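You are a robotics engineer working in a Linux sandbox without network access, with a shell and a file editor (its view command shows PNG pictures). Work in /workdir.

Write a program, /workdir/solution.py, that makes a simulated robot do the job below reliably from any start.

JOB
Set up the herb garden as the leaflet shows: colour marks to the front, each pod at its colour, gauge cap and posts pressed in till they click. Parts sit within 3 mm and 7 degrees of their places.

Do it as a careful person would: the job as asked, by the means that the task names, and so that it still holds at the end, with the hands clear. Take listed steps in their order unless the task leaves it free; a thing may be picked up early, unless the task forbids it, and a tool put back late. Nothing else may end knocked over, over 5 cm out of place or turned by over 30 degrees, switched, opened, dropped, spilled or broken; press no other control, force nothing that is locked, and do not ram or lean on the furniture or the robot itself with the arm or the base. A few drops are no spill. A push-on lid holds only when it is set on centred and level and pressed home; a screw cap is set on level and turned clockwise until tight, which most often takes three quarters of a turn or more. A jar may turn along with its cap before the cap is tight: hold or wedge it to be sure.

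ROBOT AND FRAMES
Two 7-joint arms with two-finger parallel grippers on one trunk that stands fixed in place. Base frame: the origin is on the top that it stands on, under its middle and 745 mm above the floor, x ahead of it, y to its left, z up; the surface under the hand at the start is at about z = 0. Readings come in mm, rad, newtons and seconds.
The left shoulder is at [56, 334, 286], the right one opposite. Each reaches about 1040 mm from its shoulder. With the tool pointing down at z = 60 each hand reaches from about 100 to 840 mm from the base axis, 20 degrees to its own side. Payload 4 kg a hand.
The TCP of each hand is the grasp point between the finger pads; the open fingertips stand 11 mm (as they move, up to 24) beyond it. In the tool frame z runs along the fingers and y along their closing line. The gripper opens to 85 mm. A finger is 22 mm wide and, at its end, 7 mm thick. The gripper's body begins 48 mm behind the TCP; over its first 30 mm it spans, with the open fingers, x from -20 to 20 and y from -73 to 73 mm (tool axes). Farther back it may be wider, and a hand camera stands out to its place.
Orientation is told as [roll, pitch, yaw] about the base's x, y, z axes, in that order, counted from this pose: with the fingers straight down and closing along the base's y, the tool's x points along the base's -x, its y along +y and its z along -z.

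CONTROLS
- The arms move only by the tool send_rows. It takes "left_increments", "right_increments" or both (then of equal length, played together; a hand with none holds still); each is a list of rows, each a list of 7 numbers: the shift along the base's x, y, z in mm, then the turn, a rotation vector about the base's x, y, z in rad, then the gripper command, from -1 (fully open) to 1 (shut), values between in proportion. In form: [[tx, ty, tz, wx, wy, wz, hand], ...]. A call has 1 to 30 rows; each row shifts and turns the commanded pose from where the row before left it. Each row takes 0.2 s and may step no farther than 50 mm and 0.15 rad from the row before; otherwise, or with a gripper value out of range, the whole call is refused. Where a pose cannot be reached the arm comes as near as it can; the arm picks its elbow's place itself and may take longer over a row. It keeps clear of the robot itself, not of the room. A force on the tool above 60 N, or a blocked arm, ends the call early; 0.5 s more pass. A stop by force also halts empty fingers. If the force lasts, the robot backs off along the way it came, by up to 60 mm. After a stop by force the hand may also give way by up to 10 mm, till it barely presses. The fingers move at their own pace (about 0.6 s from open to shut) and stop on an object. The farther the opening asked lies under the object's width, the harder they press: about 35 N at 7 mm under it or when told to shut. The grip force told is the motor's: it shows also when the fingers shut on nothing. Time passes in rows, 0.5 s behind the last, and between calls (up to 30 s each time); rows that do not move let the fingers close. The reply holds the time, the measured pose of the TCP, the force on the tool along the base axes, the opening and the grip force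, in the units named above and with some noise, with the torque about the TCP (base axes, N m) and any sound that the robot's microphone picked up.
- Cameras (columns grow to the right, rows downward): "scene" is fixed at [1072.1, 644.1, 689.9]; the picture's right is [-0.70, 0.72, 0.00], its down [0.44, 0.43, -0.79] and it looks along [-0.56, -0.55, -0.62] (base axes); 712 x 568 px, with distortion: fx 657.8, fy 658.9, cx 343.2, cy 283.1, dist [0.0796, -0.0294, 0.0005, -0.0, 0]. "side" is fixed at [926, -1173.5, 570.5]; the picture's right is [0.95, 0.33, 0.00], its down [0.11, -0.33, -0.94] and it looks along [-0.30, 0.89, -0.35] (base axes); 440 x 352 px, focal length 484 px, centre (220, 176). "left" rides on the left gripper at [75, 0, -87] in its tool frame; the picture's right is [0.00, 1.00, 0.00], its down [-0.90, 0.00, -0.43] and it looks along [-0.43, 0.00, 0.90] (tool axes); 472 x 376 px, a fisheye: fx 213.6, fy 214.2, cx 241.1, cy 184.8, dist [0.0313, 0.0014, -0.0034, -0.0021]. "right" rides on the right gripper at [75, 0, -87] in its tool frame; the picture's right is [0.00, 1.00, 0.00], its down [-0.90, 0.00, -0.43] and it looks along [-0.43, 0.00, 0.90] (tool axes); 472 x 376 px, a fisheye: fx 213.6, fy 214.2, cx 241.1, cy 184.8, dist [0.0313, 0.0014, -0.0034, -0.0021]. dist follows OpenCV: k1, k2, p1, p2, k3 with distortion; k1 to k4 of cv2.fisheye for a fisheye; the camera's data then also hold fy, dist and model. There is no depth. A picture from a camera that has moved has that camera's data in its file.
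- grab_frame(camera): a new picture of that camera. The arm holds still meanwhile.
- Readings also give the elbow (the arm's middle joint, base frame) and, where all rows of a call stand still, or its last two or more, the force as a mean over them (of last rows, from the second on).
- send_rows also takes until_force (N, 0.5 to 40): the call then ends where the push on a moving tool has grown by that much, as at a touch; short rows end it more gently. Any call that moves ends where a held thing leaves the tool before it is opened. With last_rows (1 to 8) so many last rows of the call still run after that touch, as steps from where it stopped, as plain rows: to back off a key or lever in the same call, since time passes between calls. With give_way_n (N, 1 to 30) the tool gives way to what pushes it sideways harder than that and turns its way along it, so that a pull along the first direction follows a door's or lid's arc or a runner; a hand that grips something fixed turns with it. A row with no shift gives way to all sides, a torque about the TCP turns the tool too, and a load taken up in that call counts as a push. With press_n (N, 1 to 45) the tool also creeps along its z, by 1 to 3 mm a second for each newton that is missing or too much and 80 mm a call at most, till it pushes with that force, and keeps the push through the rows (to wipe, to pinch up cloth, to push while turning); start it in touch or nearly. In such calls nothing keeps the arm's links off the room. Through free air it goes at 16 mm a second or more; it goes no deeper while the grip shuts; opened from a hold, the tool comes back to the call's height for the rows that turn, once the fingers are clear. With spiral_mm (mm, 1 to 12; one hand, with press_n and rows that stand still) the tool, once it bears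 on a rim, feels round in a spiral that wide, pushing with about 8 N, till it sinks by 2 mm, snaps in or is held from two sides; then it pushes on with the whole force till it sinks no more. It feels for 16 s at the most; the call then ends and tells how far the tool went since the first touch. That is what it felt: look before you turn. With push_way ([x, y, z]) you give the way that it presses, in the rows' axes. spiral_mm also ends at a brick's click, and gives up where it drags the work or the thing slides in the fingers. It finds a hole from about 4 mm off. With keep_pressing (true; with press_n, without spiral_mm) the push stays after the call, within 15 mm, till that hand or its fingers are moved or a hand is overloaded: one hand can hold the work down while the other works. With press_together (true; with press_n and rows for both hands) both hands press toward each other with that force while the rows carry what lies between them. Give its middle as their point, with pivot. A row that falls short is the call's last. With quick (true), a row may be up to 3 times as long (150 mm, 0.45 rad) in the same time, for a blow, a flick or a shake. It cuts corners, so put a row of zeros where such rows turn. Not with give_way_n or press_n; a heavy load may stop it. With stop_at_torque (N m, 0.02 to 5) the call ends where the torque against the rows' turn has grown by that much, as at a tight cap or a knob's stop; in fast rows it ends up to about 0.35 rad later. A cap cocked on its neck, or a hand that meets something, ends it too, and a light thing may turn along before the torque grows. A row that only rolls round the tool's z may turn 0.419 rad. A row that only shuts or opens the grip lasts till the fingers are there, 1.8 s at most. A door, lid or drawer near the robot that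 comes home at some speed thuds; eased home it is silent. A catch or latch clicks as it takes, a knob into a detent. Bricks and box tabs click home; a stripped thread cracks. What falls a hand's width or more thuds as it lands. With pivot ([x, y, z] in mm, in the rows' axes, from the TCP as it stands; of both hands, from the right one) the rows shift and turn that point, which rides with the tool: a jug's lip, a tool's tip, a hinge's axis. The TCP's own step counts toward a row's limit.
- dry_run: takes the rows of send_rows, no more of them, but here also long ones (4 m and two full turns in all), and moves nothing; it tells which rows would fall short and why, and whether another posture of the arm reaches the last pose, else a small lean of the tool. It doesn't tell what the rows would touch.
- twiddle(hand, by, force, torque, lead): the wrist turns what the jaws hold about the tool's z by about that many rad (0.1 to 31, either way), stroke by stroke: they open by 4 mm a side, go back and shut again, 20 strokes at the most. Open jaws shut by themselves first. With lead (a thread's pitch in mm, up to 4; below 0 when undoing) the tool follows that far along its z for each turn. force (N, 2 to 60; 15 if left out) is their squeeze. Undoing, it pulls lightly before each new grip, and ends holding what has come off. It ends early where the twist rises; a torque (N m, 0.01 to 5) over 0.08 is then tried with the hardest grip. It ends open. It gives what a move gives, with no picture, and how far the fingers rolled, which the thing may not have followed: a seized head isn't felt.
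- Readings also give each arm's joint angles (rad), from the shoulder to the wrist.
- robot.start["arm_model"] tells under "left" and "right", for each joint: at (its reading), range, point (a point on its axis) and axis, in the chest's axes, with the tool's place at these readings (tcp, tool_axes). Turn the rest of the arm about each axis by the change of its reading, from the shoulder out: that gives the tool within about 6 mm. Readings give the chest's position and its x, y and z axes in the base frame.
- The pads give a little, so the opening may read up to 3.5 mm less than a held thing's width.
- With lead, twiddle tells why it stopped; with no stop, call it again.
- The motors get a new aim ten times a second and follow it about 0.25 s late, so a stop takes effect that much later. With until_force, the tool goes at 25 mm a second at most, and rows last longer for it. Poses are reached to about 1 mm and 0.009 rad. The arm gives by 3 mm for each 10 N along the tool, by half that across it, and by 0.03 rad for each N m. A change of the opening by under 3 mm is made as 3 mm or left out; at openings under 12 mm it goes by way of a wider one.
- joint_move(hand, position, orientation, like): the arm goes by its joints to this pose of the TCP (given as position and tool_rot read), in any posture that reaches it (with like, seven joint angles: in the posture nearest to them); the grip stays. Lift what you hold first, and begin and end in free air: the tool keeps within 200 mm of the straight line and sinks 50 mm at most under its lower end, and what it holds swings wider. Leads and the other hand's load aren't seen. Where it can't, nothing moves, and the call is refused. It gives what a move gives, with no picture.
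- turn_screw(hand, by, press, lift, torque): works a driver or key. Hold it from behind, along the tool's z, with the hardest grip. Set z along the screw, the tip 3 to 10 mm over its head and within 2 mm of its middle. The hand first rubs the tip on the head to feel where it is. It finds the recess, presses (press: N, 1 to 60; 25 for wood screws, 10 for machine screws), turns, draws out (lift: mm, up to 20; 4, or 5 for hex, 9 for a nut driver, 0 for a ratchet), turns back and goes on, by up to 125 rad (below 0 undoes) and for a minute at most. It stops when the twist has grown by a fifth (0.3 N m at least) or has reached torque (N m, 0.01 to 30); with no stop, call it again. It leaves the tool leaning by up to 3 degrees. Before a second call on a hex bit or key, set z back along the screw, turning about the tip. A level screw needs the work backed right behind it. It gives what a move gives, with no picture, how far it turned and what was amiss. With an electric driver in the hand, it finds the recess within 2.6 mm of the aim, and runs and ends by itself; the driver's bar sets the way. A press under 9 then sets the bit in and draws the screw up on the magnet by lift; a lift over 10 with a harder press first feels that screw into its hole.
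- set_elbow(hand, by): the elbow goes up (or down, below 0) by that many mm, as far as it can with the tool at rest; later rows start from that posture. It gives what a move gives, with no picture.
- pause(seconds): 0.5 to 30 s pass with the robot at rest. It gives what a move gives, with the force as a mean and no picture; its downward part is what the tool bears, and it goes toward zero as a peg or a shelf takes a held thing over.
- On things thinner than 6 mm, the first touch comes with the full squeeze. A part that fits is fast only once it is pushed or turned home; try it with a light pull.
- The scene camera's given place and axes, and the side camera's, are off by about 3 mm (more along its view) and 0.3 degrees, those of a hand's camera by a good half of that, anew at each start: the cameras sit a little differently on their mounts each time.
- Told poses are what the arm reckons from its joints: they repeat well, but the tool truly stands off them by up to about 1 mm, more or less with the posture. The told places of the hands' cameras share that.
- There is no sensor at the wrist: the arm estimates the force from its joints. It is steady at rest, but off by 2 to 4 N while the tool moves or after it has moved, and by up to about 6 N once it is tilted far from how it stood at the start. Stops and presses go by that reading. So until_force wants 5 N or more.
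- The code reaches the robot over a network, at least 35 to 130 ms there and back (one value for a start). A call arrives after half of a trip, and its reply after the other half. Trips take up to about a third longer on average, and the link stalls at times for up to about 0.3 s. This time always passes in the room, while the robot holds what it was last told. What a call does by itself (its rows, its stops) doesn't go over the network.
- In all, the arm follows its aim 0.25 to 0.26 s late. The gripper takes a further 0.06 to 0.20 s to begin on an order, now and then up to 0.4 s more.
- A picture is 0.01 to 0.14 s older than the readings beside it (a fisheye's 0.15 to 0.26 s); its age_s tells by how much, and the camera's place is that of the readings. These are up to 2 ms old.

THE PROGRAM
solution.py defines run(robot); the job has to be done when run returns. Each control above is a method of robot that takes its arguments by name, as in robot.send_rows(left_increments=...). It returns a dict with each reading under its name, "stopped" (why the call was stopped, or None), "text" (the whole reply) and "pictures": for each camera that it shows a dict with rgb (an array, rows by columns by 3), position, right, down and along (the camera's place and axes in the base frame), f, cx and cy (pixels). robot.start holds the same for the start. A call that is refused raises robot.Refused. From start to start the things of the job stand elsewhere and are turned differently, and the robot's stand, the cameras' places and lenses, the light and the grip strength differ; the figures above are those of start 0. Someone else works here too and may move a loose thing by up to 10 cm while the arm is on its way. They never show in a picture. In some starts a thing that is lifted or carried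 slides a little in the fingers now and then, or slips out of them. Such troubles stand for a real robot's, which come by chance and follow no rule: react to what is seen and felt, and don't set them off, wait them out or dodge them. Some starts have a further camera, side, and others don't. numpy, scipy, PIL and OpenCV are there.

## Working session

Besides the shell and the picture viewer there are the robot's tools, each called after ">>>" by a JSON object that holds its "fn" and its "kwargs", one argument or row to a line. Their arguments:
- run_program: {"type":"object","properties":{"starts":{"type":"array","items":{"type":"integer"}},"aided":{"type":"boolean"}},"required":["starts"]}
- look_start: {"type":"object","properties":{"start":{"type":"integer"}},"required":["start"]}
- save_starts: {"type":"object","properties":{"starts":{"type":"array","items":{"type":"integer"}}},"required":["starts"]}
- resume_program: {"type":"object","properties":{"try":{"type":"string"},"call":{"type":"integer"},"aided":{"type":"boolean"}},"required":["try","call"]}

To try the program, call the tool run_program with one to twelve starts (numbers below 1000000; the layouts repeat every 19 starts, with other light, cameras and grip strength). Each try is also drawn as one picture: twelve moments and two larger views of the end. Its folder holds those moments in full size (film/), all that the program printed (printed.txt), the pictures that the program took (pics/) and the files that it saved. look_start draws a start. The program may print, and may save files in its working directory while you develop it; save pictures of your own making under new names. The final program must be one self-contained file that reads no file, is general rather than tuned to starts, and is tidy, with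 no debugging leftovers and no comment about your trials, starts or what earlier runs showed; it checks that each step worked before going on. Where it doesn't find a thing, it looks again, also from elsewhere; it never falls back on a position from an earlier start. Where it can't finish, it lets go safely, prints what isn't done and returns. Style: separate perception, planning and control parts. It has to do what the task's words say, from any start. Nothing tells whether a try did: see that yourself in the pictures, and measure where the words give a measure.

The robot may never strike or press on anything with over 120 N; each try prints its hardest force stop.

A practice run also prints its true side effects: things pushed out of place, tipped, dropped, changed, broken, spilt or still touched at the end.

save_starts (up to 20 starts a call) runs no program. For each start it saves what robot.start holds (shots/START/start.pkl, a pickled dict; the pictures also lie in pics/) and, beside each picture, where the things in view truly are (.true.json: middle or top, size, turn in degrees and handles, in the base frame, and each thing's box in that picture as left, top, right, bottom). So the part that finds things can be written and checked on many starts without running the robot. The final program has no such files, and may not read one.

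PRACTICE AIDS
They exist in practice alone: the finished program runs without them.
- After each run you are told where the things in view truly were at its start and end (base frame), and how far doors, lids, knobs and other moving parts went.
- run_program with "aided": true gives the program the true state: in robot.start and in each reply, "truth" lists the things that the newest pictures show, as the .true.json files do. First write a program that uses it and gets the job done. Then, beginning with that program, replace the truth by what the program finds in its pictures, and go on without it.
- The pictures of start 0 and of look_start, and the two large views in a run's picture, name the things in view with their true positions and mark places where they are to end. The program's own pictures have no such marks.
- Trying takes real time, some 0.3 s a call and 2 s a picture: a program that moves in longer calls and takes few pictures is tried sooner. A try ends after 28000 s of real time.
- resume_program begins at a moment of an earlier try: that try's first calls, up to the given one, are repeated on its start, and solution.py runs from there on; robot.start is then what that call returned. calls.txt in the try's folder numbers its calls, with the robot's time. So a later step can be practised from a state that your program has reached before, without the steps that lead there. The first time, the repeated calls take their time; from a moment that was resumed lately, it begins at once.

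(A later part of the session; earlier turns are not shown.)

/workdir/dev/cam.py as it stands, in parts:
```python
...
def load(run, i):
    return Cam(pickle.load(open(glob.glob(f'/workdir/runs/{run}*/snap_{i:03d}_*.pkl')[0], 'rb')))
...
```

```bash
cd /workdir; cat runs/005_start0/log.txt
```

```text
move [ 0.5 -0.3  0.8] [ 2. -2.  5.] [1.0, -0.3, -0.1] 3.0
 still [ 0.6 -0.2  0.5] [ 2. -0.  1.] [0.7, -0.3, 0.0] 3.8
 fix [-0.4  0.6  0.5] [ 2. -0.  1.] [-0.1, -0.3, 0.5] 4.6
 fix [ 0.4 -0.3 -0.4] [ 2. -0.  1.] [0.5, -1.1, 1.1] 5.4
 fix [-0.5  0.5 -0.7] [ 2. -0.  1.] [-0.7, -1.6, 0.7] 6.2
 fix [0.6 0.  0.6] [-7. -2. -6.] [0.1, 0.4, -0.3] 7.0
move [-1.2 -0.6 -0.6] [ 3. -1.  3.] [0.5, -0.5, 0.8] 9.0
 still [-0.7 -0.1 -0.3] [2. 0. 1.] [0.8, -0.8, 1.1] 9.8
 fix [ 0.4 -0.3 -0.4] [2. 0. 1.] [1.8, -1.2, 1.0] 10.6
 fix [ 0.   0.1 -0.1] [2. 0. 1.] [1.7, -0.3, 0.4] 11.4
 fix [-0.1  0.3 -0.1] [-7. -2.  1.] [0.6, -0.6, 0.5] 12.2
 fix [ 0.1 -0.1  0.7] [ 1.  4. -1.] [1.1, -0.9, 0.5] 13.0
move [ 0.2 -0.1  0. ] [-2. -2.  0.] [-0.8, 1.3, 0.7] 15.1
 still [ 0.2 -0.1  0. ] [ 1. -4. -2.] [-0.6, 0.9, 0.7] 15.9
 fix [ 0.2 -0.1  0. ] [ 1. -4. -2.] [-0.6, 0.9, 0.7] 16.7
 fix [ 0.4 -0.2  0.1] [ 1.  9. -1.] [-0.1, 0.2, 0.2] 17.5
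 fix [-0.3  0.7 -0.1] [ 0. -3. -1.] [0.5, -0.4, 0.8] 18.3
 fix [-0.4 -1.   0.1] [ 0. -3. -1.] [0.7, 0.2, 0.4] 19.1
 creep [-0.4 -0.9  0.1] [ 0. -3. -1.] [0.7, 0.1, 0.4] 19.9
 creep [-0.4 -0.9  0.1] [ 0. -3. -1.] [0.7, 0.2, 0.5] 20.7
 creep [-1.1 -0.1  0. ] [ 0. -3. -1.] [0.1, 0.4, -0.1] 21.5
 creep [-1.  -0.1  0. ] [ 0. -3. -1.] [0.1, 0.4, -0.1] 22.3
 creep [-1.9 -1.2  0. ] [ 0. -3. -1.] [0.0, -0.2, -0.4] 23.1
 creep [-1.9 -1.1  0.2] [  0.  -3. -10.] [0.5, 1.0, -0.2] 23.9
 creep [-1.9 -1.2  0.1] [  0.  -3. -10.] [0.5, 1.1, -0.2] 24.7
 creep [-2.7  0.2 -0.1] [  0.  -3. -10.] [-0.4, 1.3, -0.8] 25.5
 back [-2.7  0.1  0. ] [  0.  -3. -10.] [-0.4, 1.2, -0.8] 26.3
 back [-1.9 -0.9  0.1] [  0.  -3. -10.] [0.6, 0.1, 0.6] 27.1
 back [-2.  -0.8  0. ] [  0.  -3. -10.] [0.6, 0.1, 0.6] 27.9
 back [-2.  -0.8  0.1] [  0.  -3. -10.] [0.6, 0.1, 0.5] 28.6
 back [-1.1 -0.5  0.4] [ 1. -4. -1.] [0.5, -0.5, -0.1] 29.4
 back [-1.2 -0.3  0.1] [ 1. -4. -1.] [1.4, -0.9, 0.1] 30.2
 back [-0.4 -0.7  0.1] [ 1. -4. -1.] [1.0, 0.3, -0.5] 31.0
 back [-0.5 -0.6  0. ] [ 1. -4. -1.] [0.9, 0.4, -0.4] 31.9
 down [-0.1 -0.4  8.5] [ 1. -4.  1.] [0.8, 0.7, -0.3] 32.6
 down [ 0.  -0.1 16.4] [ 1. -4. -1.] [0.7, 0.1, -0.1] 33.4
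 down [-0.9 -0.3 24.1] [ 1. -4. -1.] [0.5, 0.2, 0.8] 34.5
 down [-0.1 -0.6 32.2] [ 1. -4. -1.] [-0.1, 0.8, 0.9] 35.2
 down [-0.3 -0.7 40.4] [ 1. -4. -1.] [0.3, -1.1, 0.1] 36.0
{'stopped': None, 'text': 'right hand would fall short: row 1 (row 1: joint 4 at its end (1 is at the shoulder); short by 114.0 mm and 0.0 rad; no clear posture reaches the last pose from here)', 'right hand would fall short': 'row 1 (row 1: joint 4 at its end (1 is at the shoulder); short by 114.0 mm and 0.0 rad; no clear posture reaches the last pose from here)'}
{'stopped': None, 'text': 'every row is in reach', 'every row is in reach': ''}
touch [-0.6 -0.8 81.8] [-7. -1. -1.] [0.3, -0.7, 1.1] 39.0
stopped in row 6 (right hand): the force on the tool changed by as much as was asked; the commanded pose now lies on the row's line, as far along as the tool got ["right joints allow a turn about the tool's z of", 'stopped in row 6 (right hand)']
 still [-0.5 -1.  81.8] [-7. -1. -1.] [0.2, -0.8, 0.9] 40.0
time_s: 40.0
left_position: [451.2, 302.7, 365.7]
left_tool_rot: [0.0, -0.002, 0.0]
left_wrist_force: [0.1, -0.1, 0.1]
left_mean force: [0.12, -0.11, 0.09]
left_moment: [0.02, 0.03, 0.0]
left_opening: 85.2
left_grip_force: 0.1
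left_joint angles: [-0.796, 0.508, -1.424, 1.433, 0.503, 1.62, 2.562]
left_elbow: [191.0, 480.0, 657.0]
right_position: [500.5, -299.0, 48.2]
right_tool_rot: [-0.007, 0.0, -2.999]
right_wrist_force: [0.2, -0.8, 0.9]
right_mean force: [0.28, -0.82, 0.98]
right_moment: [0.03, -0.15, 0.09]
right_opening: 85.2
right_grip_force: 0.1
right_joint angles: [0.293, 0.686, 0.339, 1.869, -0.367, 0.649, 0.415]
right_elbow: [318.0, -258.1, 610.0]
right joints allow a turn about the tool's z of: [4.189, -4.014]
chest position: [0.1, -0.0, 286.0]
chest axes: [[1.0, 0.0, 0.0], [0.0, 1.0, 0.0], [0.0, 0.0, 1.0]]
 up20 [-0.7 -0.8 61.5] [-6. -1. -2.] [1.1, -1.1, 1.0] 40.8
```

```bash
mkdir -p /workdir/src; cd /workdir/src; cat > 10_head.py <<'EOF'
"""Assembles the worktop herb garden in the leaflet's order.

Sections: geometry, models (parts and hand), perception, planning, control, job.
Units are mm, rad and N. A pose is a 4 x 4 matrix in the base frame. A part's
frame has its origin in the middle of its underside and z upward; the front of
the tank and of the deck is their -y side.
"""
from dataclasses import dataclass, field

import cv2
import numpy as np
from scipy import ndimage
from scipy.spatial.transform import Rotation

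# ---------------------------------------------------------------------------
# Geometry
# ---------------------------------------------------------------------------

UP = np.array([0.0, 0.0, 1.0])
FINGERS_DOWN = np.diag([-1.0, 1.0, -1.0])


def unit(v):
    return v / (np.linalg.norm(v, axis=-1, keepdims=True) + 1e-12)


def wrap(angle):
    return (angle + np.pi) % (2 * np.pi) - np.pi


def turn(vector):
    return Rotation.from_rotvec(vector).as_matrix()


def turn_between(first, second):
    """Rotation vector that takes the orientation `first` to `second`."""
    return Rotation.from_matrix(second[:3, :3] @ first[:3, :3].T).as_rotvec()


def make_pose(position, rotation=np.eye(3)):
    pose = np.eye(4)
    pose[:3, :3], pose[:3, 3] = rotation, position
    return pose


def level_pose(x, y, z, yaw=0.0):
    return make_pose([x, y, z], turn(UP * yaw))


def inverse(pose):
    return make_pose(-pose[:3, :3].T @ pose[:3, 3], pose[:3, :3].T)


def transform(pose, points):
    return np.asarray(points, float) @ pose[:3, :3].T + pose[:3, 3]


def shifted(pose, offset):
    return make_pose(pose[:3, 3] + offset, pose[:3, :3])


def yaw_of(pose):
    return np.arctan2(pose[1, 0], pose[0, 0])


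def lean_of(pose):
    return np.arccos(np.clip(pose[2, 2], -1, 1))


def lattice(*axes):
    """All combinations of the given coordinates, one point a row."""
    return np.stack(np.meshgrid(*axes, indexing="ij"), -1).reshape(-1, len(axes)).astype(float)


def circle(radius, z, x=0.0, y=0.0, count=48):
    angle = np.arange(count) * 2 * np.pi / count
    return np.stack([x + radius * np.cos(angle), y + radius * np.sin(angle), np.full(count, float(z))], 1)


def rectangle(length, width, z, x=0.0, y=0.0):
    return np.array([[x + a * length / 2, y + b * width / 2, z] for a, b in ((1, -1), (1, 1), (-1, 1), (-1, -1))])


def outside_distance(excess):
    """Signed distance from how far a point exceeds a solid's extents (last axis)."""
    return np.linalg.norm(np.maximum(excess, 0), axis=-1) + np.minimum(excess.max(-1), 0)


class Box:
    """A cuboid. `tone` is +1 for things lighter than what is round them, -1 for darker ones."""

    def __init__(self, length, width, bottom, top, tone=0):
        self.middle = np.array([0, 0, (bottom + top) / 2])
        self.half = np.array([length, width, top - bottom]) / 2
        self.vertices = self.middle + self.half * lattice((-1, 1), (-1, 1), (-1, 1))
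        self.tone = tone

    def distance(self, points):
        return outside_distance(np.abs(points - self.middle) - self.half)


class Lathe:
    """A convex solid of revolution, from (height, radius) pairs."""

    def __init__(self, *profile, tone=0):
        self.heights, self.radii = np.array(profile, float).T
        self.vertices = np.vstack([circle(radius, z) for z, radius in profile])
        self.tone = tone

    def distance(self, points):
        z = points[..., 2]
        radial = np.hypot(points[..., 0], points[..., 1]) - np.interp(z, self.heights, self.radii)
        axial = np.maximum(self.heights[0] - z, z - self.heights[-1])
        return outside_distance(np.stack([radial, axial], -1))


EOF
cat > ../tmp/shapes0.py <<'EOF'
@dataclass
class Shape:
    solids: list
    lines: list = field(default_factory=list)
    clear: bool = False
    def distance(self, points):
        return np.min([solid.distance(points) for solid in self.solids], axis=0)
def mk(L=330,W=112,l=264,w=100,px=149,pr=7):
    return Shape([Box(L,W,0,70,1)],[(rectangle(L,W,70),1),(rectangle(l,w,70),-1),(circle(pr,70,px),-1),(circle(pr,70,-px),-1)])
TANK=mk()
EOF
cat > 30_view.py <<'EOF'
# ---------------------------------------------------------------------------
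# Perception: pictures
# ---------------------------------------------------------------------------

class View:
    """One picture with its camera. `mount` corrects the camera's told pose."""

    def __init__(self, picture, mount=np.eye(4)):
        left, _, right = np.linalg.svd(np.array([picture["right"], picture["down"], picture["along"]], float).T)
        self.told = make_pose(picture["position"], left @ right)
        self.pose = self.told @ mount
        self.focal = np.array([picture["f"], picture.get("fy", picture["f"])], float)
        self.centre = np.array([picture["cx"], picture["cy"]], float)
        self.dist = np.array(picture.get("dist", np.zeros(5)), float)
        self.fisheye = picture.get("model") == "fisheye"
        self.image = cv2.GaussianBlur(np.asarray(picture["rgb"], np.float32), (0, 0), 0.6)
        self.size = np.array(self.image.shape[1::-1])
        self.free = np.zeros(self.image.shape[:2], np.uint8)
        self.free[3:-3, 3:-3] = 1
        if self.fisheye:
            rows, columns = np.indices(self.free.shape)
            self.free[np.hypot(columns - self.size[0] / 2, rows - self.size[1] / 2) > 0.53 * self.size[0]] = 0
        self.wood = np.zeros(3, np.float32)
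        self._maps = {}

    @property
    def eye(self):
        return self.pose[:3, 3]

    def project(self, points):
        local = (points - self.eye) @ self.pose[:3, :3]
        flat, depth, k = local[..., :2], local[..., 2:], self.dist
        if self.fisheye:
            radius = np.linalg.norm(flat, axis=-1, keepdims=True) + 1e-9
            angle = np.minimum(np.arctan2(radius, depth), 1.5)
            square = angle * angle
            bent = angle * (1 + square * (k[0] + square * (k[1] + square * (k[2] + square * k[3]))))
            return flat / radius * bent * self.focal + self.centre
        flat = flat / np.maximum(depth, 1.0)
        square = np.minimum((flat * flat).sum(-1, keepdims=True), 1.5)
        tangential = 2 * flat * (flat @ k[[3, 2]])[..., None] + square * k[[3, 2]]
        return (flat * (1 + square * (k[0] + square * (k[1] + square * k[4]))) + tangential) * self.focal + self.centre

    def at(self, layer, pixels):
        """The values of a picture-sized layer at the nearest pixels."""
        index = np.clip(np.rint(pixels), 0, self.size - 1).astype(np.intp)
        return layer[index[..., 1], index[..., 0]]

    def shows(self, pixels):
        return self.at(self.free, pixels) > 0

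    def hide(self, corners, margin=2):
        """Takes the convex body with these corners out of the picture."""
        spans = corners[:, None, None] + (corners - corners[:, None])[:, :, None] * np.linspace(0, 0.5, 4)[:, None]
        hull = cv2.convexHull(np.rint(self.project(spans.reshape(-1, 3))).clip(-5000, 5000).astype(np.int32))
        cv2.fillConvexPoly(self.free, hull, 0)
        cv2.polylines(self.free, [hull], True, 0, 2 * margin)

    def cached(self, key, compute):
        if key not in self._maps:
            self._maps[key] = compute()
        return self._maps[key]

    def log_colours(self):
        """Per pixel: log brightness, log red over green, log blue over green."""
        def compute():
            log = np.log(cv2.GaussianBlur(self.image, (0, 0), 0.7) + 3)
            return np.dstack([log.mean(2), log[..., 0] - log[..., 1], log[..., 2] - log[..., 1]])
        return self.cached("log", compute)

    def edge_tensor(self, blur):
        """Per pixel: the xx, xy and yy products of the colour gradient, relative to the brightness."""
        def compute():
            smooth = cv2.GaussianBlur(self.image, (0, 0), blur)
            scale = (1 + blur) / 16 / (smooth.mean(2, keepdims=True) + DARK_LEVEL)
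            gx, gy = (cv2.Sobel(smooth, cv2.CV_32F, *order) * scale for order in ((1, 0), (0, 1)))
            return np.dstack([(gx * gx).mean(2), (gx * gy).mean(2), (gy * gy).mean(2)])
        return self.cached(("tensor", blur), compute)


# ---------------------------------------------------------------------------
# Perception: fitting a shape's edges to pictures
# ---------------------------------------------------------------------------

DARK_LEVEL = 30.0       # added to the brightness, so that grain in the dark makes no edges
CLEAR_EDGE = 0.025      # relative contrast per pixel of an edge that is plain to see
RAY_STEPS = np.geomspace(1.0, 300.0, 30)


def sample_loop(loop, eye, spacing):
    """Points and directions along a closed line, `spacing` rad apart as seen from the eye."""
    ends = np.roll(loop, -1, 0)
    pieces = np.linspace(0, 1, 9)[:-1, None] if len(loop) < 12 else np.zeros((1, 1))
    starts = (loop[:, None] + (ends - loop)[:, None] * pieces).reshape(-1, 3)
    steps = np.roll(starts, -1, 0) - starts
    sight = unit(starts - eye)
    arc = np.r_[0, np.cumsum(np.linalg.norm(np.roll(sight, -1, 0) - sight, axis=1))]
    count = max(12, int(arc[-1] / spacing))
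    place = np.interp((np.arange(count) + 0.5) / count * arc[-1], arc, np.arange(len(arc)))
    index = np.minimum(place.astype(int), len(starts) - 1)
    return starts[index] + steps[index] * (place - index)[:, None], unit(steps[index])


def silhouette(solid, eye):
    """The solid's outline from the eye, anticlockwise like the lines drawn on a top face."""
    sight = unit(solid.vertices - eye)
    ahead = unit(sight.mean(0))
    for _ in range(20):
        ahead = unit(ahead + 0.1 * sight[np.argmin(sight @ ahead)] * ((sight @ ahead).min() < 0.2))
    across = unit(np.cross(ahead, np.eye(3)[np.argmin(np.abs(ahead))]))
    flat = np.stack([sight @ across, sight @ np.cross(across, ahead)], 1) / np.maximum(sight @ ahead, 1e-3)[:, None]
    return solid.vertices[cv2.convexHull(1000 * flat.astype(np.float32), returnPoints=False)[:, 0]]


class Outline:
    """The edges of a shape at a pose that one view should show, as points in the base frame."""

    def __init__(self, shape, pose, view, others=(), spacing=3.0):
        eye = transform(inverse(pose), view.eye)
        loops = [(silhouette(solid, eye), solid.tone, None) for solid in shape.solids if solid.tone is not None]
        loops += [(loop, tone, loop[0, 2]) for loop, tone in shape.lines]
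        points, tangents, tones = [], [], []
        for loop, tone, height in loops:
            along, direction = sample_loop(loop, eye, spacing / view.focal[0])
            points.append(along)
            tangents.append(direction)
            tones.append(np.full(len(along), tone if height is None or eye[2] > height else 0))
        points, tangents, tones = np.vstack(points), np.vstack(tangents), np.concatenate(tones)
        rays = points[:, None] + unit(eye - points)[:, None] * RAY_STEPS[:, None]
        keep = shape.distance(rays).min(1) > -0.4
        points, rays = transform(pose, points), transform(pose, rays)
        keep &= view.shows(view.project(points))
        ahead = RAY_STEPS < np.linalg.norm(view.eye - points, axis=1)[:, None]
        for other in others:
            if keep.any() and other.may_hide(pose[:3, 3], view.eye):
                keep[keep] = ~((other.distance(rays[keep]) < 1.0) & ahead[keep] & (RAY_STEPS > 3)).any(1)
        self.view, self.points, self.tones = view, points[keep], tones[keep]
        self.pixels = view.project(self.points)
        direction = unit(view.project(self.points + 0.1 * tangents[keep] @ pose[:3, :3].T) - self.pixels)
        self.outward = np.stack([-direction[:, 1], direction[:, 0]], 1)

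    def score(self, offsets, blur):
        """For each shift of the shape: how well the picture's edges follow the outline (about 0 to 1)."""
        pixels = self.view.project(self.points + offsets[:, None])
        xx, xy, yy = np.moveaxis(self.view.at(self.view.edge_tensor(blur), pixels), -1, 0)
        nx, ny = self.outward.T
        across = np.sqrt(np.maximum(nx * nx * xx + 2 * nx * ny * xy + ny * ny * yy, 0))
        along = np.sqrt(np.maximum(xx + yy - across * across, 0))
        agreement = (across - along) / (across + along + CLEAR_EDGE)
        return (agreement * self.view.shows(pixels)).sum(1)

    def match(self, reach):
        """For each point: the outward offset (px) of the likeliest edge within reach, and its weight."""
        offsets = np.arange(-reach - 1.5, reach + 1.6, 0.5)
        sideways = self.outward[:, ::-1] * [1, -1]
        probes = self.pixels[:, None] + self.outward[:, None] * offsets[:, None]
        profile = 0
        for side in (-1, 0, 1):
            where = (probes + side * sideways[:, None]).astype(np.float32)
            profile = profile + cv2.remap(self.view.image, where, None, cv2.INTER_CUBIC, None, cv2.BORDER_REPLICATE) / 3
        slope = profile[:, :-2] - profile[:, 2:]
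        size = np.sqrt((slope * slope).mean(2))
        contrast = size / (profile[:, 1:-1].mean(2) + DARK_LEVEL)
        contrast *= np.where(slope[..., 1:].sum(2) * self.tones[:, None] < 0, 0.25, 1.0)
        before, here, after = size[:, :-2], size[:, 1:-1], size[:, 2:]
        merit = (contrast / (contrast + 2 * CLEAR_EDGE))[:, 1:-1]
        merit *= (here >= before) & (here > after) & self.view.shows(probes[:, 2:-2])
        places = offsets[2:-2] + 0.25 * (before - after) / np.minimum(before - 2 * here + after, -1e-6)
        best = np.argmax(merit * np.exp(-0.5 * (offsets[2:-2] / reach) ** 2), axis=1)[:, None]
        weight = np.take_along_axis(merit, best, 1)[:, 0]
        return np.where(weight > 0, np.take_along_axis(places, best, 1)[:, 0], 0), weight

    def gradient(self):
        """Outward motion in the picture (px) for each mm that a point moves along the base's axes."""
        moved = self.view.project(self.points[:, None] + 0.01 * np.eye(3)) - self.pixels[:, None]
        return (moved * self.outward[:, None]).sum(2) / 0.01


@dataclass
class Fit:
    pose: np.ndarray
    support: float      # share of the outline that lies on an edge
    count: int          # points of the outline in view


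def fit_shape(shape, pose, views, freedom, others=(), frame=None, reaches=(4, 3, 2, 1.5, 1.5), mount_freedom=None):
    """Moves the shape till its outline lies on the pictures' edges.

    `freedom` is how far it is expected to shift and turn, along the axes and
    about the origin of `frame`. With `mount_freedom` the mount of the views'
    common camera is adjusted as well, in the views themselves.
    """
    frame = make_pose(pose[:3, 3]) if frame is None else frame
    axes, pivot = frame[:3, :3], frame[:3, 3]
    spread = np.r_[freedom, 0.12, np.full(6, 1e-9) if mount_freedom is None else mount_freedom]
    total, start, told = np.zeros(13), pose, [view.pose for view in views]
    support, count = 0.0, 0
    for reach in reaches:
        rows, gaps, weights = [], [], []
        for view in views:
            outline = Outline(shape, pose, view, others)
            if len(outline.points) == 0:
                continue
            gap, weight = outline.match(reach)
            slope, camera = outline.gradient(), view.pose[:3, :3]
            rows.append(np.c_[slope @ axes, np.cross(outline.points - pivot - axes @ total[:3], slope) @ axes,
                              np.where(outline.tones == 0, 1, outline.tones),
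                              -slope @ camera, -np.cross(outline.points - view.eye, slope) @ camera] * spread)
            gaps.append(gap)
            weights.append(weight)
        if not rows:
            return Fit(pose, 0.0, 0)
        rows, gaps, weights = np.vstack(rows), np.concatenate(gaps), np.concatenate(weights)
        gaps, count = gaps - rows[:, 6] * total[6] / spread[6], len(gaps)
        step = np.zeros(13)
        for tolerance in np.geomspace(reach / 1.5, reach / 4, 6):
            trust = weights ** 2 / (1 + ((gaps - rows @ step) / tolerance) ** 2) ** 2 * 40 / np.sqrt(count)
            step = np.linalg.solve(rows.T @ (rows * trust[:, None]) + np.eye(13), rows.T @ (trust * gaps) - total / spread)
        support = float(np.mean((np.abs(gaps - rows @ step) < 0.7) & (weights > 0.15)))
        total += step * spread
        pose = frame @ make_pose(total[:3], turn(total[3:6])) @ inverse(frame) @ start
        if mount_freedom is not None:
            for view, before in zip(views, told):
                view.pose = before @ make_pose(total[7:10], turn(total[10:]))
    return Fit(pose, support, count)


EOF
cd ..; cat > tmp/t.py <<'EOF'
import sys,pickle,glob,time
exec(open('src/10_head.py').read()); exec(open('tmp/shapes0.py').read()); exec(open('src/30_view.py').read())
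np.set_printoptions(precision=2,suppress=True)
def ld(run,i):
    v=View(pickle.load(open(glob.glob(f'/workdir/runs/{run}*/snap_{i:03d}_*.pkl')[0],'rb')))
    if 1: v.free[205:,:175]=0; v.free[205:,305:]=0; v.free[300:]=0
    return v
vs=[ld('003',i) for i in range(6,13)]
pose=level_pose(532,-9,0,np.radians(-165))
t=time.time()
f=fit_shape(TANK,pose,vs,[5,5,.01,.001,.001,.05],mount_freedom=[2,2,2,.004,.004,.004],reaches=(5,4,3,2,1.5,1.5))
print(time.time()-t,f.pose[:3,3],np.degrees(yaw_of(f.pose)),f.support,f.count)
M=inverse(vs[0].told)@vs[0].pose; print(M[:3,3],turn_between(np.eye(4),M)*1000); np.save('tmp/mountR.npy',M)
for v in vs:
    g=fit_shape(TANK,f.pose,[v],[5,5,3,.01,.01,.05]); print((g.pose-f.pose)[:3,3],turn_between(f.pose,g.pose)*1000,g.support)
    o=Outline(TANK,g.pose,v); gap,w=o.match(1.5); P=transform(inverse(g.pose),o.points); sl=np.linalg.norm(o.gradient()[:,:2],axis=1); d=gap/sl; ok=(w>.3)&(P[:,2]>69)
    r=np.hypot(abs(P[:,0])-149,P[:,1])
    print('    ',{k:round(float(np.median(d[ok&m])),2) for k,m in dict(L=abs(P[:,0])>164.9,W=abs(P[:,1])>55.9,l=abs(abs(P[:,0])-132)<.01,w=abs(abs(P[:,1])-50)<.01,hout=(r<8)&(abs(P[:,0])>153),hin=(r<8)&(abs(P[:,0])<145),hs=(r<8)&(abs(P[:,1])>5)).items() if (ok&m).any()})
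EOF
python3 tmp/t.py
```

```text
0.3236706256866455 [533.91 -10.76  -0.  ] -164.9089421587278 0.8712896622313203 3908
[0.64 1.29 0.83] [2.   3.76 1.13]
[ 0.1   0.25 -0.09] [ 0.19 -1.13  1.75] 0.9724919093851133
     {'L': -0.01, 'W': 0.09, 'l': 0.04, 'w': -0.02, 'hout': -0.74, 'hin': 0.1, 'hs': -0.25}
[1.45 0.46 1.41] [-1.79 -3.52  0.71] 0.9158730158730158
     {'L': -0.02, 'W': 0.06, 'l': -0.01, 'w': -0.01, 'hout': -1.23, 'hin': 0.3, 'hs': -0.3}
[ 0.34 -0.31 -0.11] [-3.58 -2.43  0.83] 0.9244604316546763
     {'L': 0.01, 'W': 0.02, 'l': -0.17, 'w': 0.0, 'hout': -0.95, 'hin': 0.08, 'hs': -0.32}
[-0.64  0.06  0.27] [-3.51  1.8  -1.22] 0.9219512195121952
     {'L': -0.07, 'W': -0.03, 'l': 0.45, 'w': 0.05, 'hout': 0.04, 'hin': -0.6, 'hs': -0.23}
[-0.33 -0.2   0.26] [-1.49  1.24 -0.08] 0.9981549815498155
     {'W': -0.05, 'l': 0.04, 'w': 0.06}
[-0.7  -0.11 -0.82] [ 0.23  2.24 -1.08] 0.9779179810725552
     {'L': 0.01, 'W': -0.02, 'l': 0.01, 'w': 0.03, 'hout': -1.05, 'hin': 0.32, 'hs': -0.58}
[-0.3   0.16 -0.09] [ 1.   -1.61 -0.48] 1.0
     {'L': -0.02, 'W': 0.13, 'l': -0.1, 'w': 0.07, 'hout': -0.92, 'hin': -0.3, 'hs': -0.46}
```

```bash
cd /workdir; cat > src/20_models.py <<'EOF'
# ---------------------------------------------------------------------------
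# Models: the parts
# ---------------------------------------------------------------------------

@dataclass
class Shape:
    """Convex solids, and closed lines that show on their top faces, each with its inside's tone."""
    solids: list
    lines: list = field(default_factory=list)
    width: float = 0.0          # across the jaws
    grip_height: float = 0.0    # the fingertips reach down to here
    squeeze: float = 3.0        # the jaws are asked for this much under the width
    round: bool = True

    def __post_init__(self):
        self.vertices = np.vstack([solid.vertices for solid in self.solids])
        self.height = self.vertices[:, 2].max()
        self.middle = UP * self.height / 2
        self.radius = np.linalg.norm(self.vertices - self.middle, axis=1).max()

    def distance(self, points):
        return np.min([solid.distance(points) for solid in self.solids], axis=0)


def mark_line(x):
    corners = [circle(5, DECK_THICKNESS, x + 13.5 * a, MARK_Y + 3 * b, 16) for a, b in lattice((-1, 1), (-1, 1))]
    corners = np.vstack(corners)
    return corners[cv2.convexHull(corners[:, :2].astype(np.float32), returnPoints=False)[:, 0]]


TANK_HEIGHT = 70.0
TANK_FLOOR = 4.0
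POST_XS = (-148.5, 148.5)
DECK_THICKNESS = 8.0
HOLE_XS = (-104.0, -47.0, 47.0, 104.0)
MARK_Y = -37.0
TRAY_FLOOR = 4.0

TANK = Shape([Box(330, 112, 0, TANK_HEIGHT, 1)],
             [(rectangle(330, 112, TANK_HEIGHT), 1), (rectangle(264, 100, TANK_HEIGHT), -1)]
             + [(circle(6.6, TANK_HEIGHT, x), -1) for x in POST_XS], round=False)
DECK = Shape([Box(263, 99, 0, DECK_THICKNESS, None), Lathe((DECK_THICKNESS, 13), (24, 13), tone=None)],
             [(rectangle(263, 99, DECK_THICKNESS), 0)]
             + [(circle(18, DECK_THICKNESS, x), 0) for x in HOLE_XS] + [(mark_line(x), -1) for x in HOLE_XS],
             width=26, grip_height=10, squeeze=8, round=False)
FLOAT = Shape([Lathe((0, 8), (1, 9), (68, 9), tone=1), Lathe((68, 9), (94, 9))], [(circle(9, 94), 0)],
              width=18, grip_height=83)
CAP = Shape([Lathe((0, 16), (44, 16)), Lathe((44, 16), (47, 16))], [(circle(16, 47), 0)],
            width=32, grip_height=22, squeeze=8)
BASKET = Shape([Lathe((0, 14), (32, 17.7), tone=-1), Lathe((32, 21.4), (45, 21.4), tone=-1)],
               [(circle(16.5, 45), -1)], width=43, grip_height=34)
POD = Shape([Lathe((0, 11.3), (40, 14)), Lathe((40, 14.3), (54, 14.3))], [(circle(14.3, 54), 0)],
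            width=28.6, grip_height=42)
DOME = Shape([Lathe((0, 24), (28, 24), (32, 23.2), (36, 20.8), (39, 17.4), (41.5, 12.9), (43, 8.3), (44, 0.5))],
             width=49, grip_height=12, squeeze=4)
POST = Shape([Lathe((0, 5.5), (1, 6), (20, 6), tone=-1), Lathe((20, 9), (164, 9)), Lathe((164, 6), (172, 6), (176, 4))],
             width=18, grip_height=134, squeeze=8)
LAMP = Shape([Box(324, 48, 0, 20, 1)], [(rectangle(324, 48, 20), 1)], width=48, grip_height=3, squeeze=8, round=False)


EOF
cat > dev/dims.py <<'EOF'
import sys,pickle,glob,time
for f in ['10_head','20_models','30_view']: exec(open(f'/workdir/src/{f}.py').read())
np.set_printoptions(precision=2,suppress=True,linewidth=200)
def ld(run,i,M=np.eye(4)):
    v=View(pickle.load(open(glob.glob(f'/workdir/runs/{run}*/snap_{i:03d}_*.pkl')[0],'rb')),M)
    v.free[205:,:175]=0; v.free[205:,305:]=0; v.free[300:]=0
    return v
def overlay(shape,pose,v,size=360,others=()):
    o=Outline(shape,pose,v,others); gap,w=o.match(1.5)
    if len(o.pixels)==0: return np.zeros((size,size,3),np.uint8)
    lo,hi=o.pixels.min(0)-6,o.pixels.max(0)+6; c=(lo+hi)/2; s=size/(hi-lo).max()
    A=np.array([[s,0,size/2-s*c[0]],[0,s,size/2-s*c[1]]])
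    im=cv2.warpAffine((255*(v.image[...,::-1].clip(0,255)/255)**0.7).astype(np.uint8),A,(size,size),flags=cv2.INTER_CUBIC)
    for p,g,ww in zip(o.pixels,gap,w):
        q=(p*s+A[:,2]); cv2.circle(im,(int(q[0]*16),int(q[1]*16)),16,(0,255,0) if abs(g)<.7 and ww>.15 else (0,0,255),-1,cv2.LINE_AA,4)
    return im
EOF
cat > tmp/t.py <<'EOF'
exec(open('dev/dims.py').read())
MR=np.load('tmp/mountR.npy')
ims=[]
def go(name,shape,pose,vs,fr=[3,3,3,.01,.01,.01]):
    f=fit_shape(shape,pose,vs,fr); print(name,f.pose[:3,3],np.degrees(lean_of(f.pose)).round(1),round(f.support,2),f.count)
    for v in vs: ims.append(overlay(shape,f.pose,v,300))
    return f
go('basket',BASKET,level_pose(520,30,307),[ld('004',8,MR)])
go('pod',POD,level_pose(519,30,296),[ld('004',11,MR)])
go('dome',DOME,level_pose(519,30,328),[ld('004',14,MR)])
go('post',POST,level_pose(520,30,290),[ld('004',17,MR)])
go('float',FLOAT,level_pose(519,30,298),[ld('004',20,MR)])
go('capside',CAP,level_pose(520,-30,301),[ld('004',23)])
go('cap',CAP,level_pose(675,-352,4),[ld('003',i,MR) for i in (1,4)],[3,3,.3,.001,.001,.001])
go('basket',BASKET,level_pose(651,279,4),[ld('003',i) for i in (19,)],[3,3,2,.001,.001,.001])
go('pod',POD,level_pose(647,353,4),[ld('003',i) for i in (20,)],[3,3,2,.001,.001,.001])
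go('dome',DOME,level_pose(643,428,4),[ld('003',i) for i in (21,)],[3,3,2,.001,.001,.001])
go('post',POST,level_pose(398,263,4),[ld('003',i,MR) for i in (15,)],[3,3,2,.01,.01,.001])
f=go('deck',DECK,level_pose(510,-363,12,np.radians(-176)),[ld('003',i,MR) for i in (1,2,3)],[3,3,3,.01,.01,.03])
for i in (1,2,3,4):
    v=ld('003',i,MR); g=fit_shape(DECK,f.pose,[v],[3,3,3,.01,.01,.03]); o=Outline(DECK,g.pose,v); gap,w=o.match(1.5); P=transform(inverse(g.pose),o.points)
    G=o.gradient()@g.pose[:3,:3]; ok=w>.3; out=[]
    for x in HOLE_XS:
        for cy,rad in ((0,19),(MARK_Y,20)):
            m=ok&(np.hypot(P[:,0]-x,P[:,1]-cy)<rad)&(P[:,1]>-48)&((P[:,1]<-25)==(cy!=0))
            if m.sum()>15:
                n=unit(G[m,:2]); A=np.c_[G[m,:2],(G[m,:2]*n)*np.abs(n)]; out.append((x,cy,*np.linalg.lstsq(A,gap[m],rcond=None)[0]))
    print(np.array(out).T, g.pose[:3,3]) if i<3 else None
cv2.imwrite('tmp/a.png',np.vstack([np.hstack(ims[i:i+5]) for i in (0,5,10)]))
EOF
python3 tmp/t.py
```

```text
basket [522.96  31.22 306.22] 0.1 0.77 66
pod [521.22  29.52 295.43] 0.0 0.89 70
dome [519.38  31.8  327.96] 0.1 0.75 53
post [522.39  29.1  289.7 ] 0.1 0.96 84
float [520.27  31.52 296.52] 0.5 0.75 83
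capside [519.28 -26.18 300.71] 0.2 0.56 73
cap [ 674.48 -350.12    3.94] 0.0 0.58 204
basket [652.7  277.92   6.53] 0.0 0.49 134
pod [649.09 351.81   4.9 ] 0.0 0.84 125
dome [644.96 426.47   7.45] 0.0 0.88 75
post [397.31 264.06   5.09] 0.1 0.81 86
deck [ 511.19 -364.44   12.5 ] 0.1 0.88 1148
[[-104.   -104.    -47.    -47.     47.     47.    104.    104.  ]
 [   0.    -37.      0.    -37.      0.    -37.      0.    -37.  ]
 [  -0.06   -0.11    0.03    0.06   -0.07    0.18   -0.      0.17]
 [   0.04    0.08    0.09    0.09   -0.01    0.09   -0.01    0.06]
 [   0.24   -0.02    0.11   -0.09    0.26   -0.09    0.2    -0.24]
 [   0.22   -0.06    0.3    -0.08    0.27   -0.1     0.28   -0.17]] [ 510.75 -364.53   12.38]
[[-104.    -47.    -47.     47.     47.    104.  ]
 [ -37.      0.    -37.      0.    -37.    -37.  ]
 [  -0.15    0.04   -0.02   -0.41    0.16    0.25]
 [   0.07   -0.16    0.06   -0.22    0.03    0.07]
 [  -0.03    0.25   -0.12   -0.27   -0.14   -0.17]
 [  -0.05    0.23   -0.05    0.19   -0.1    -0.12]] [ 511.31 -364.22   13.01]
```

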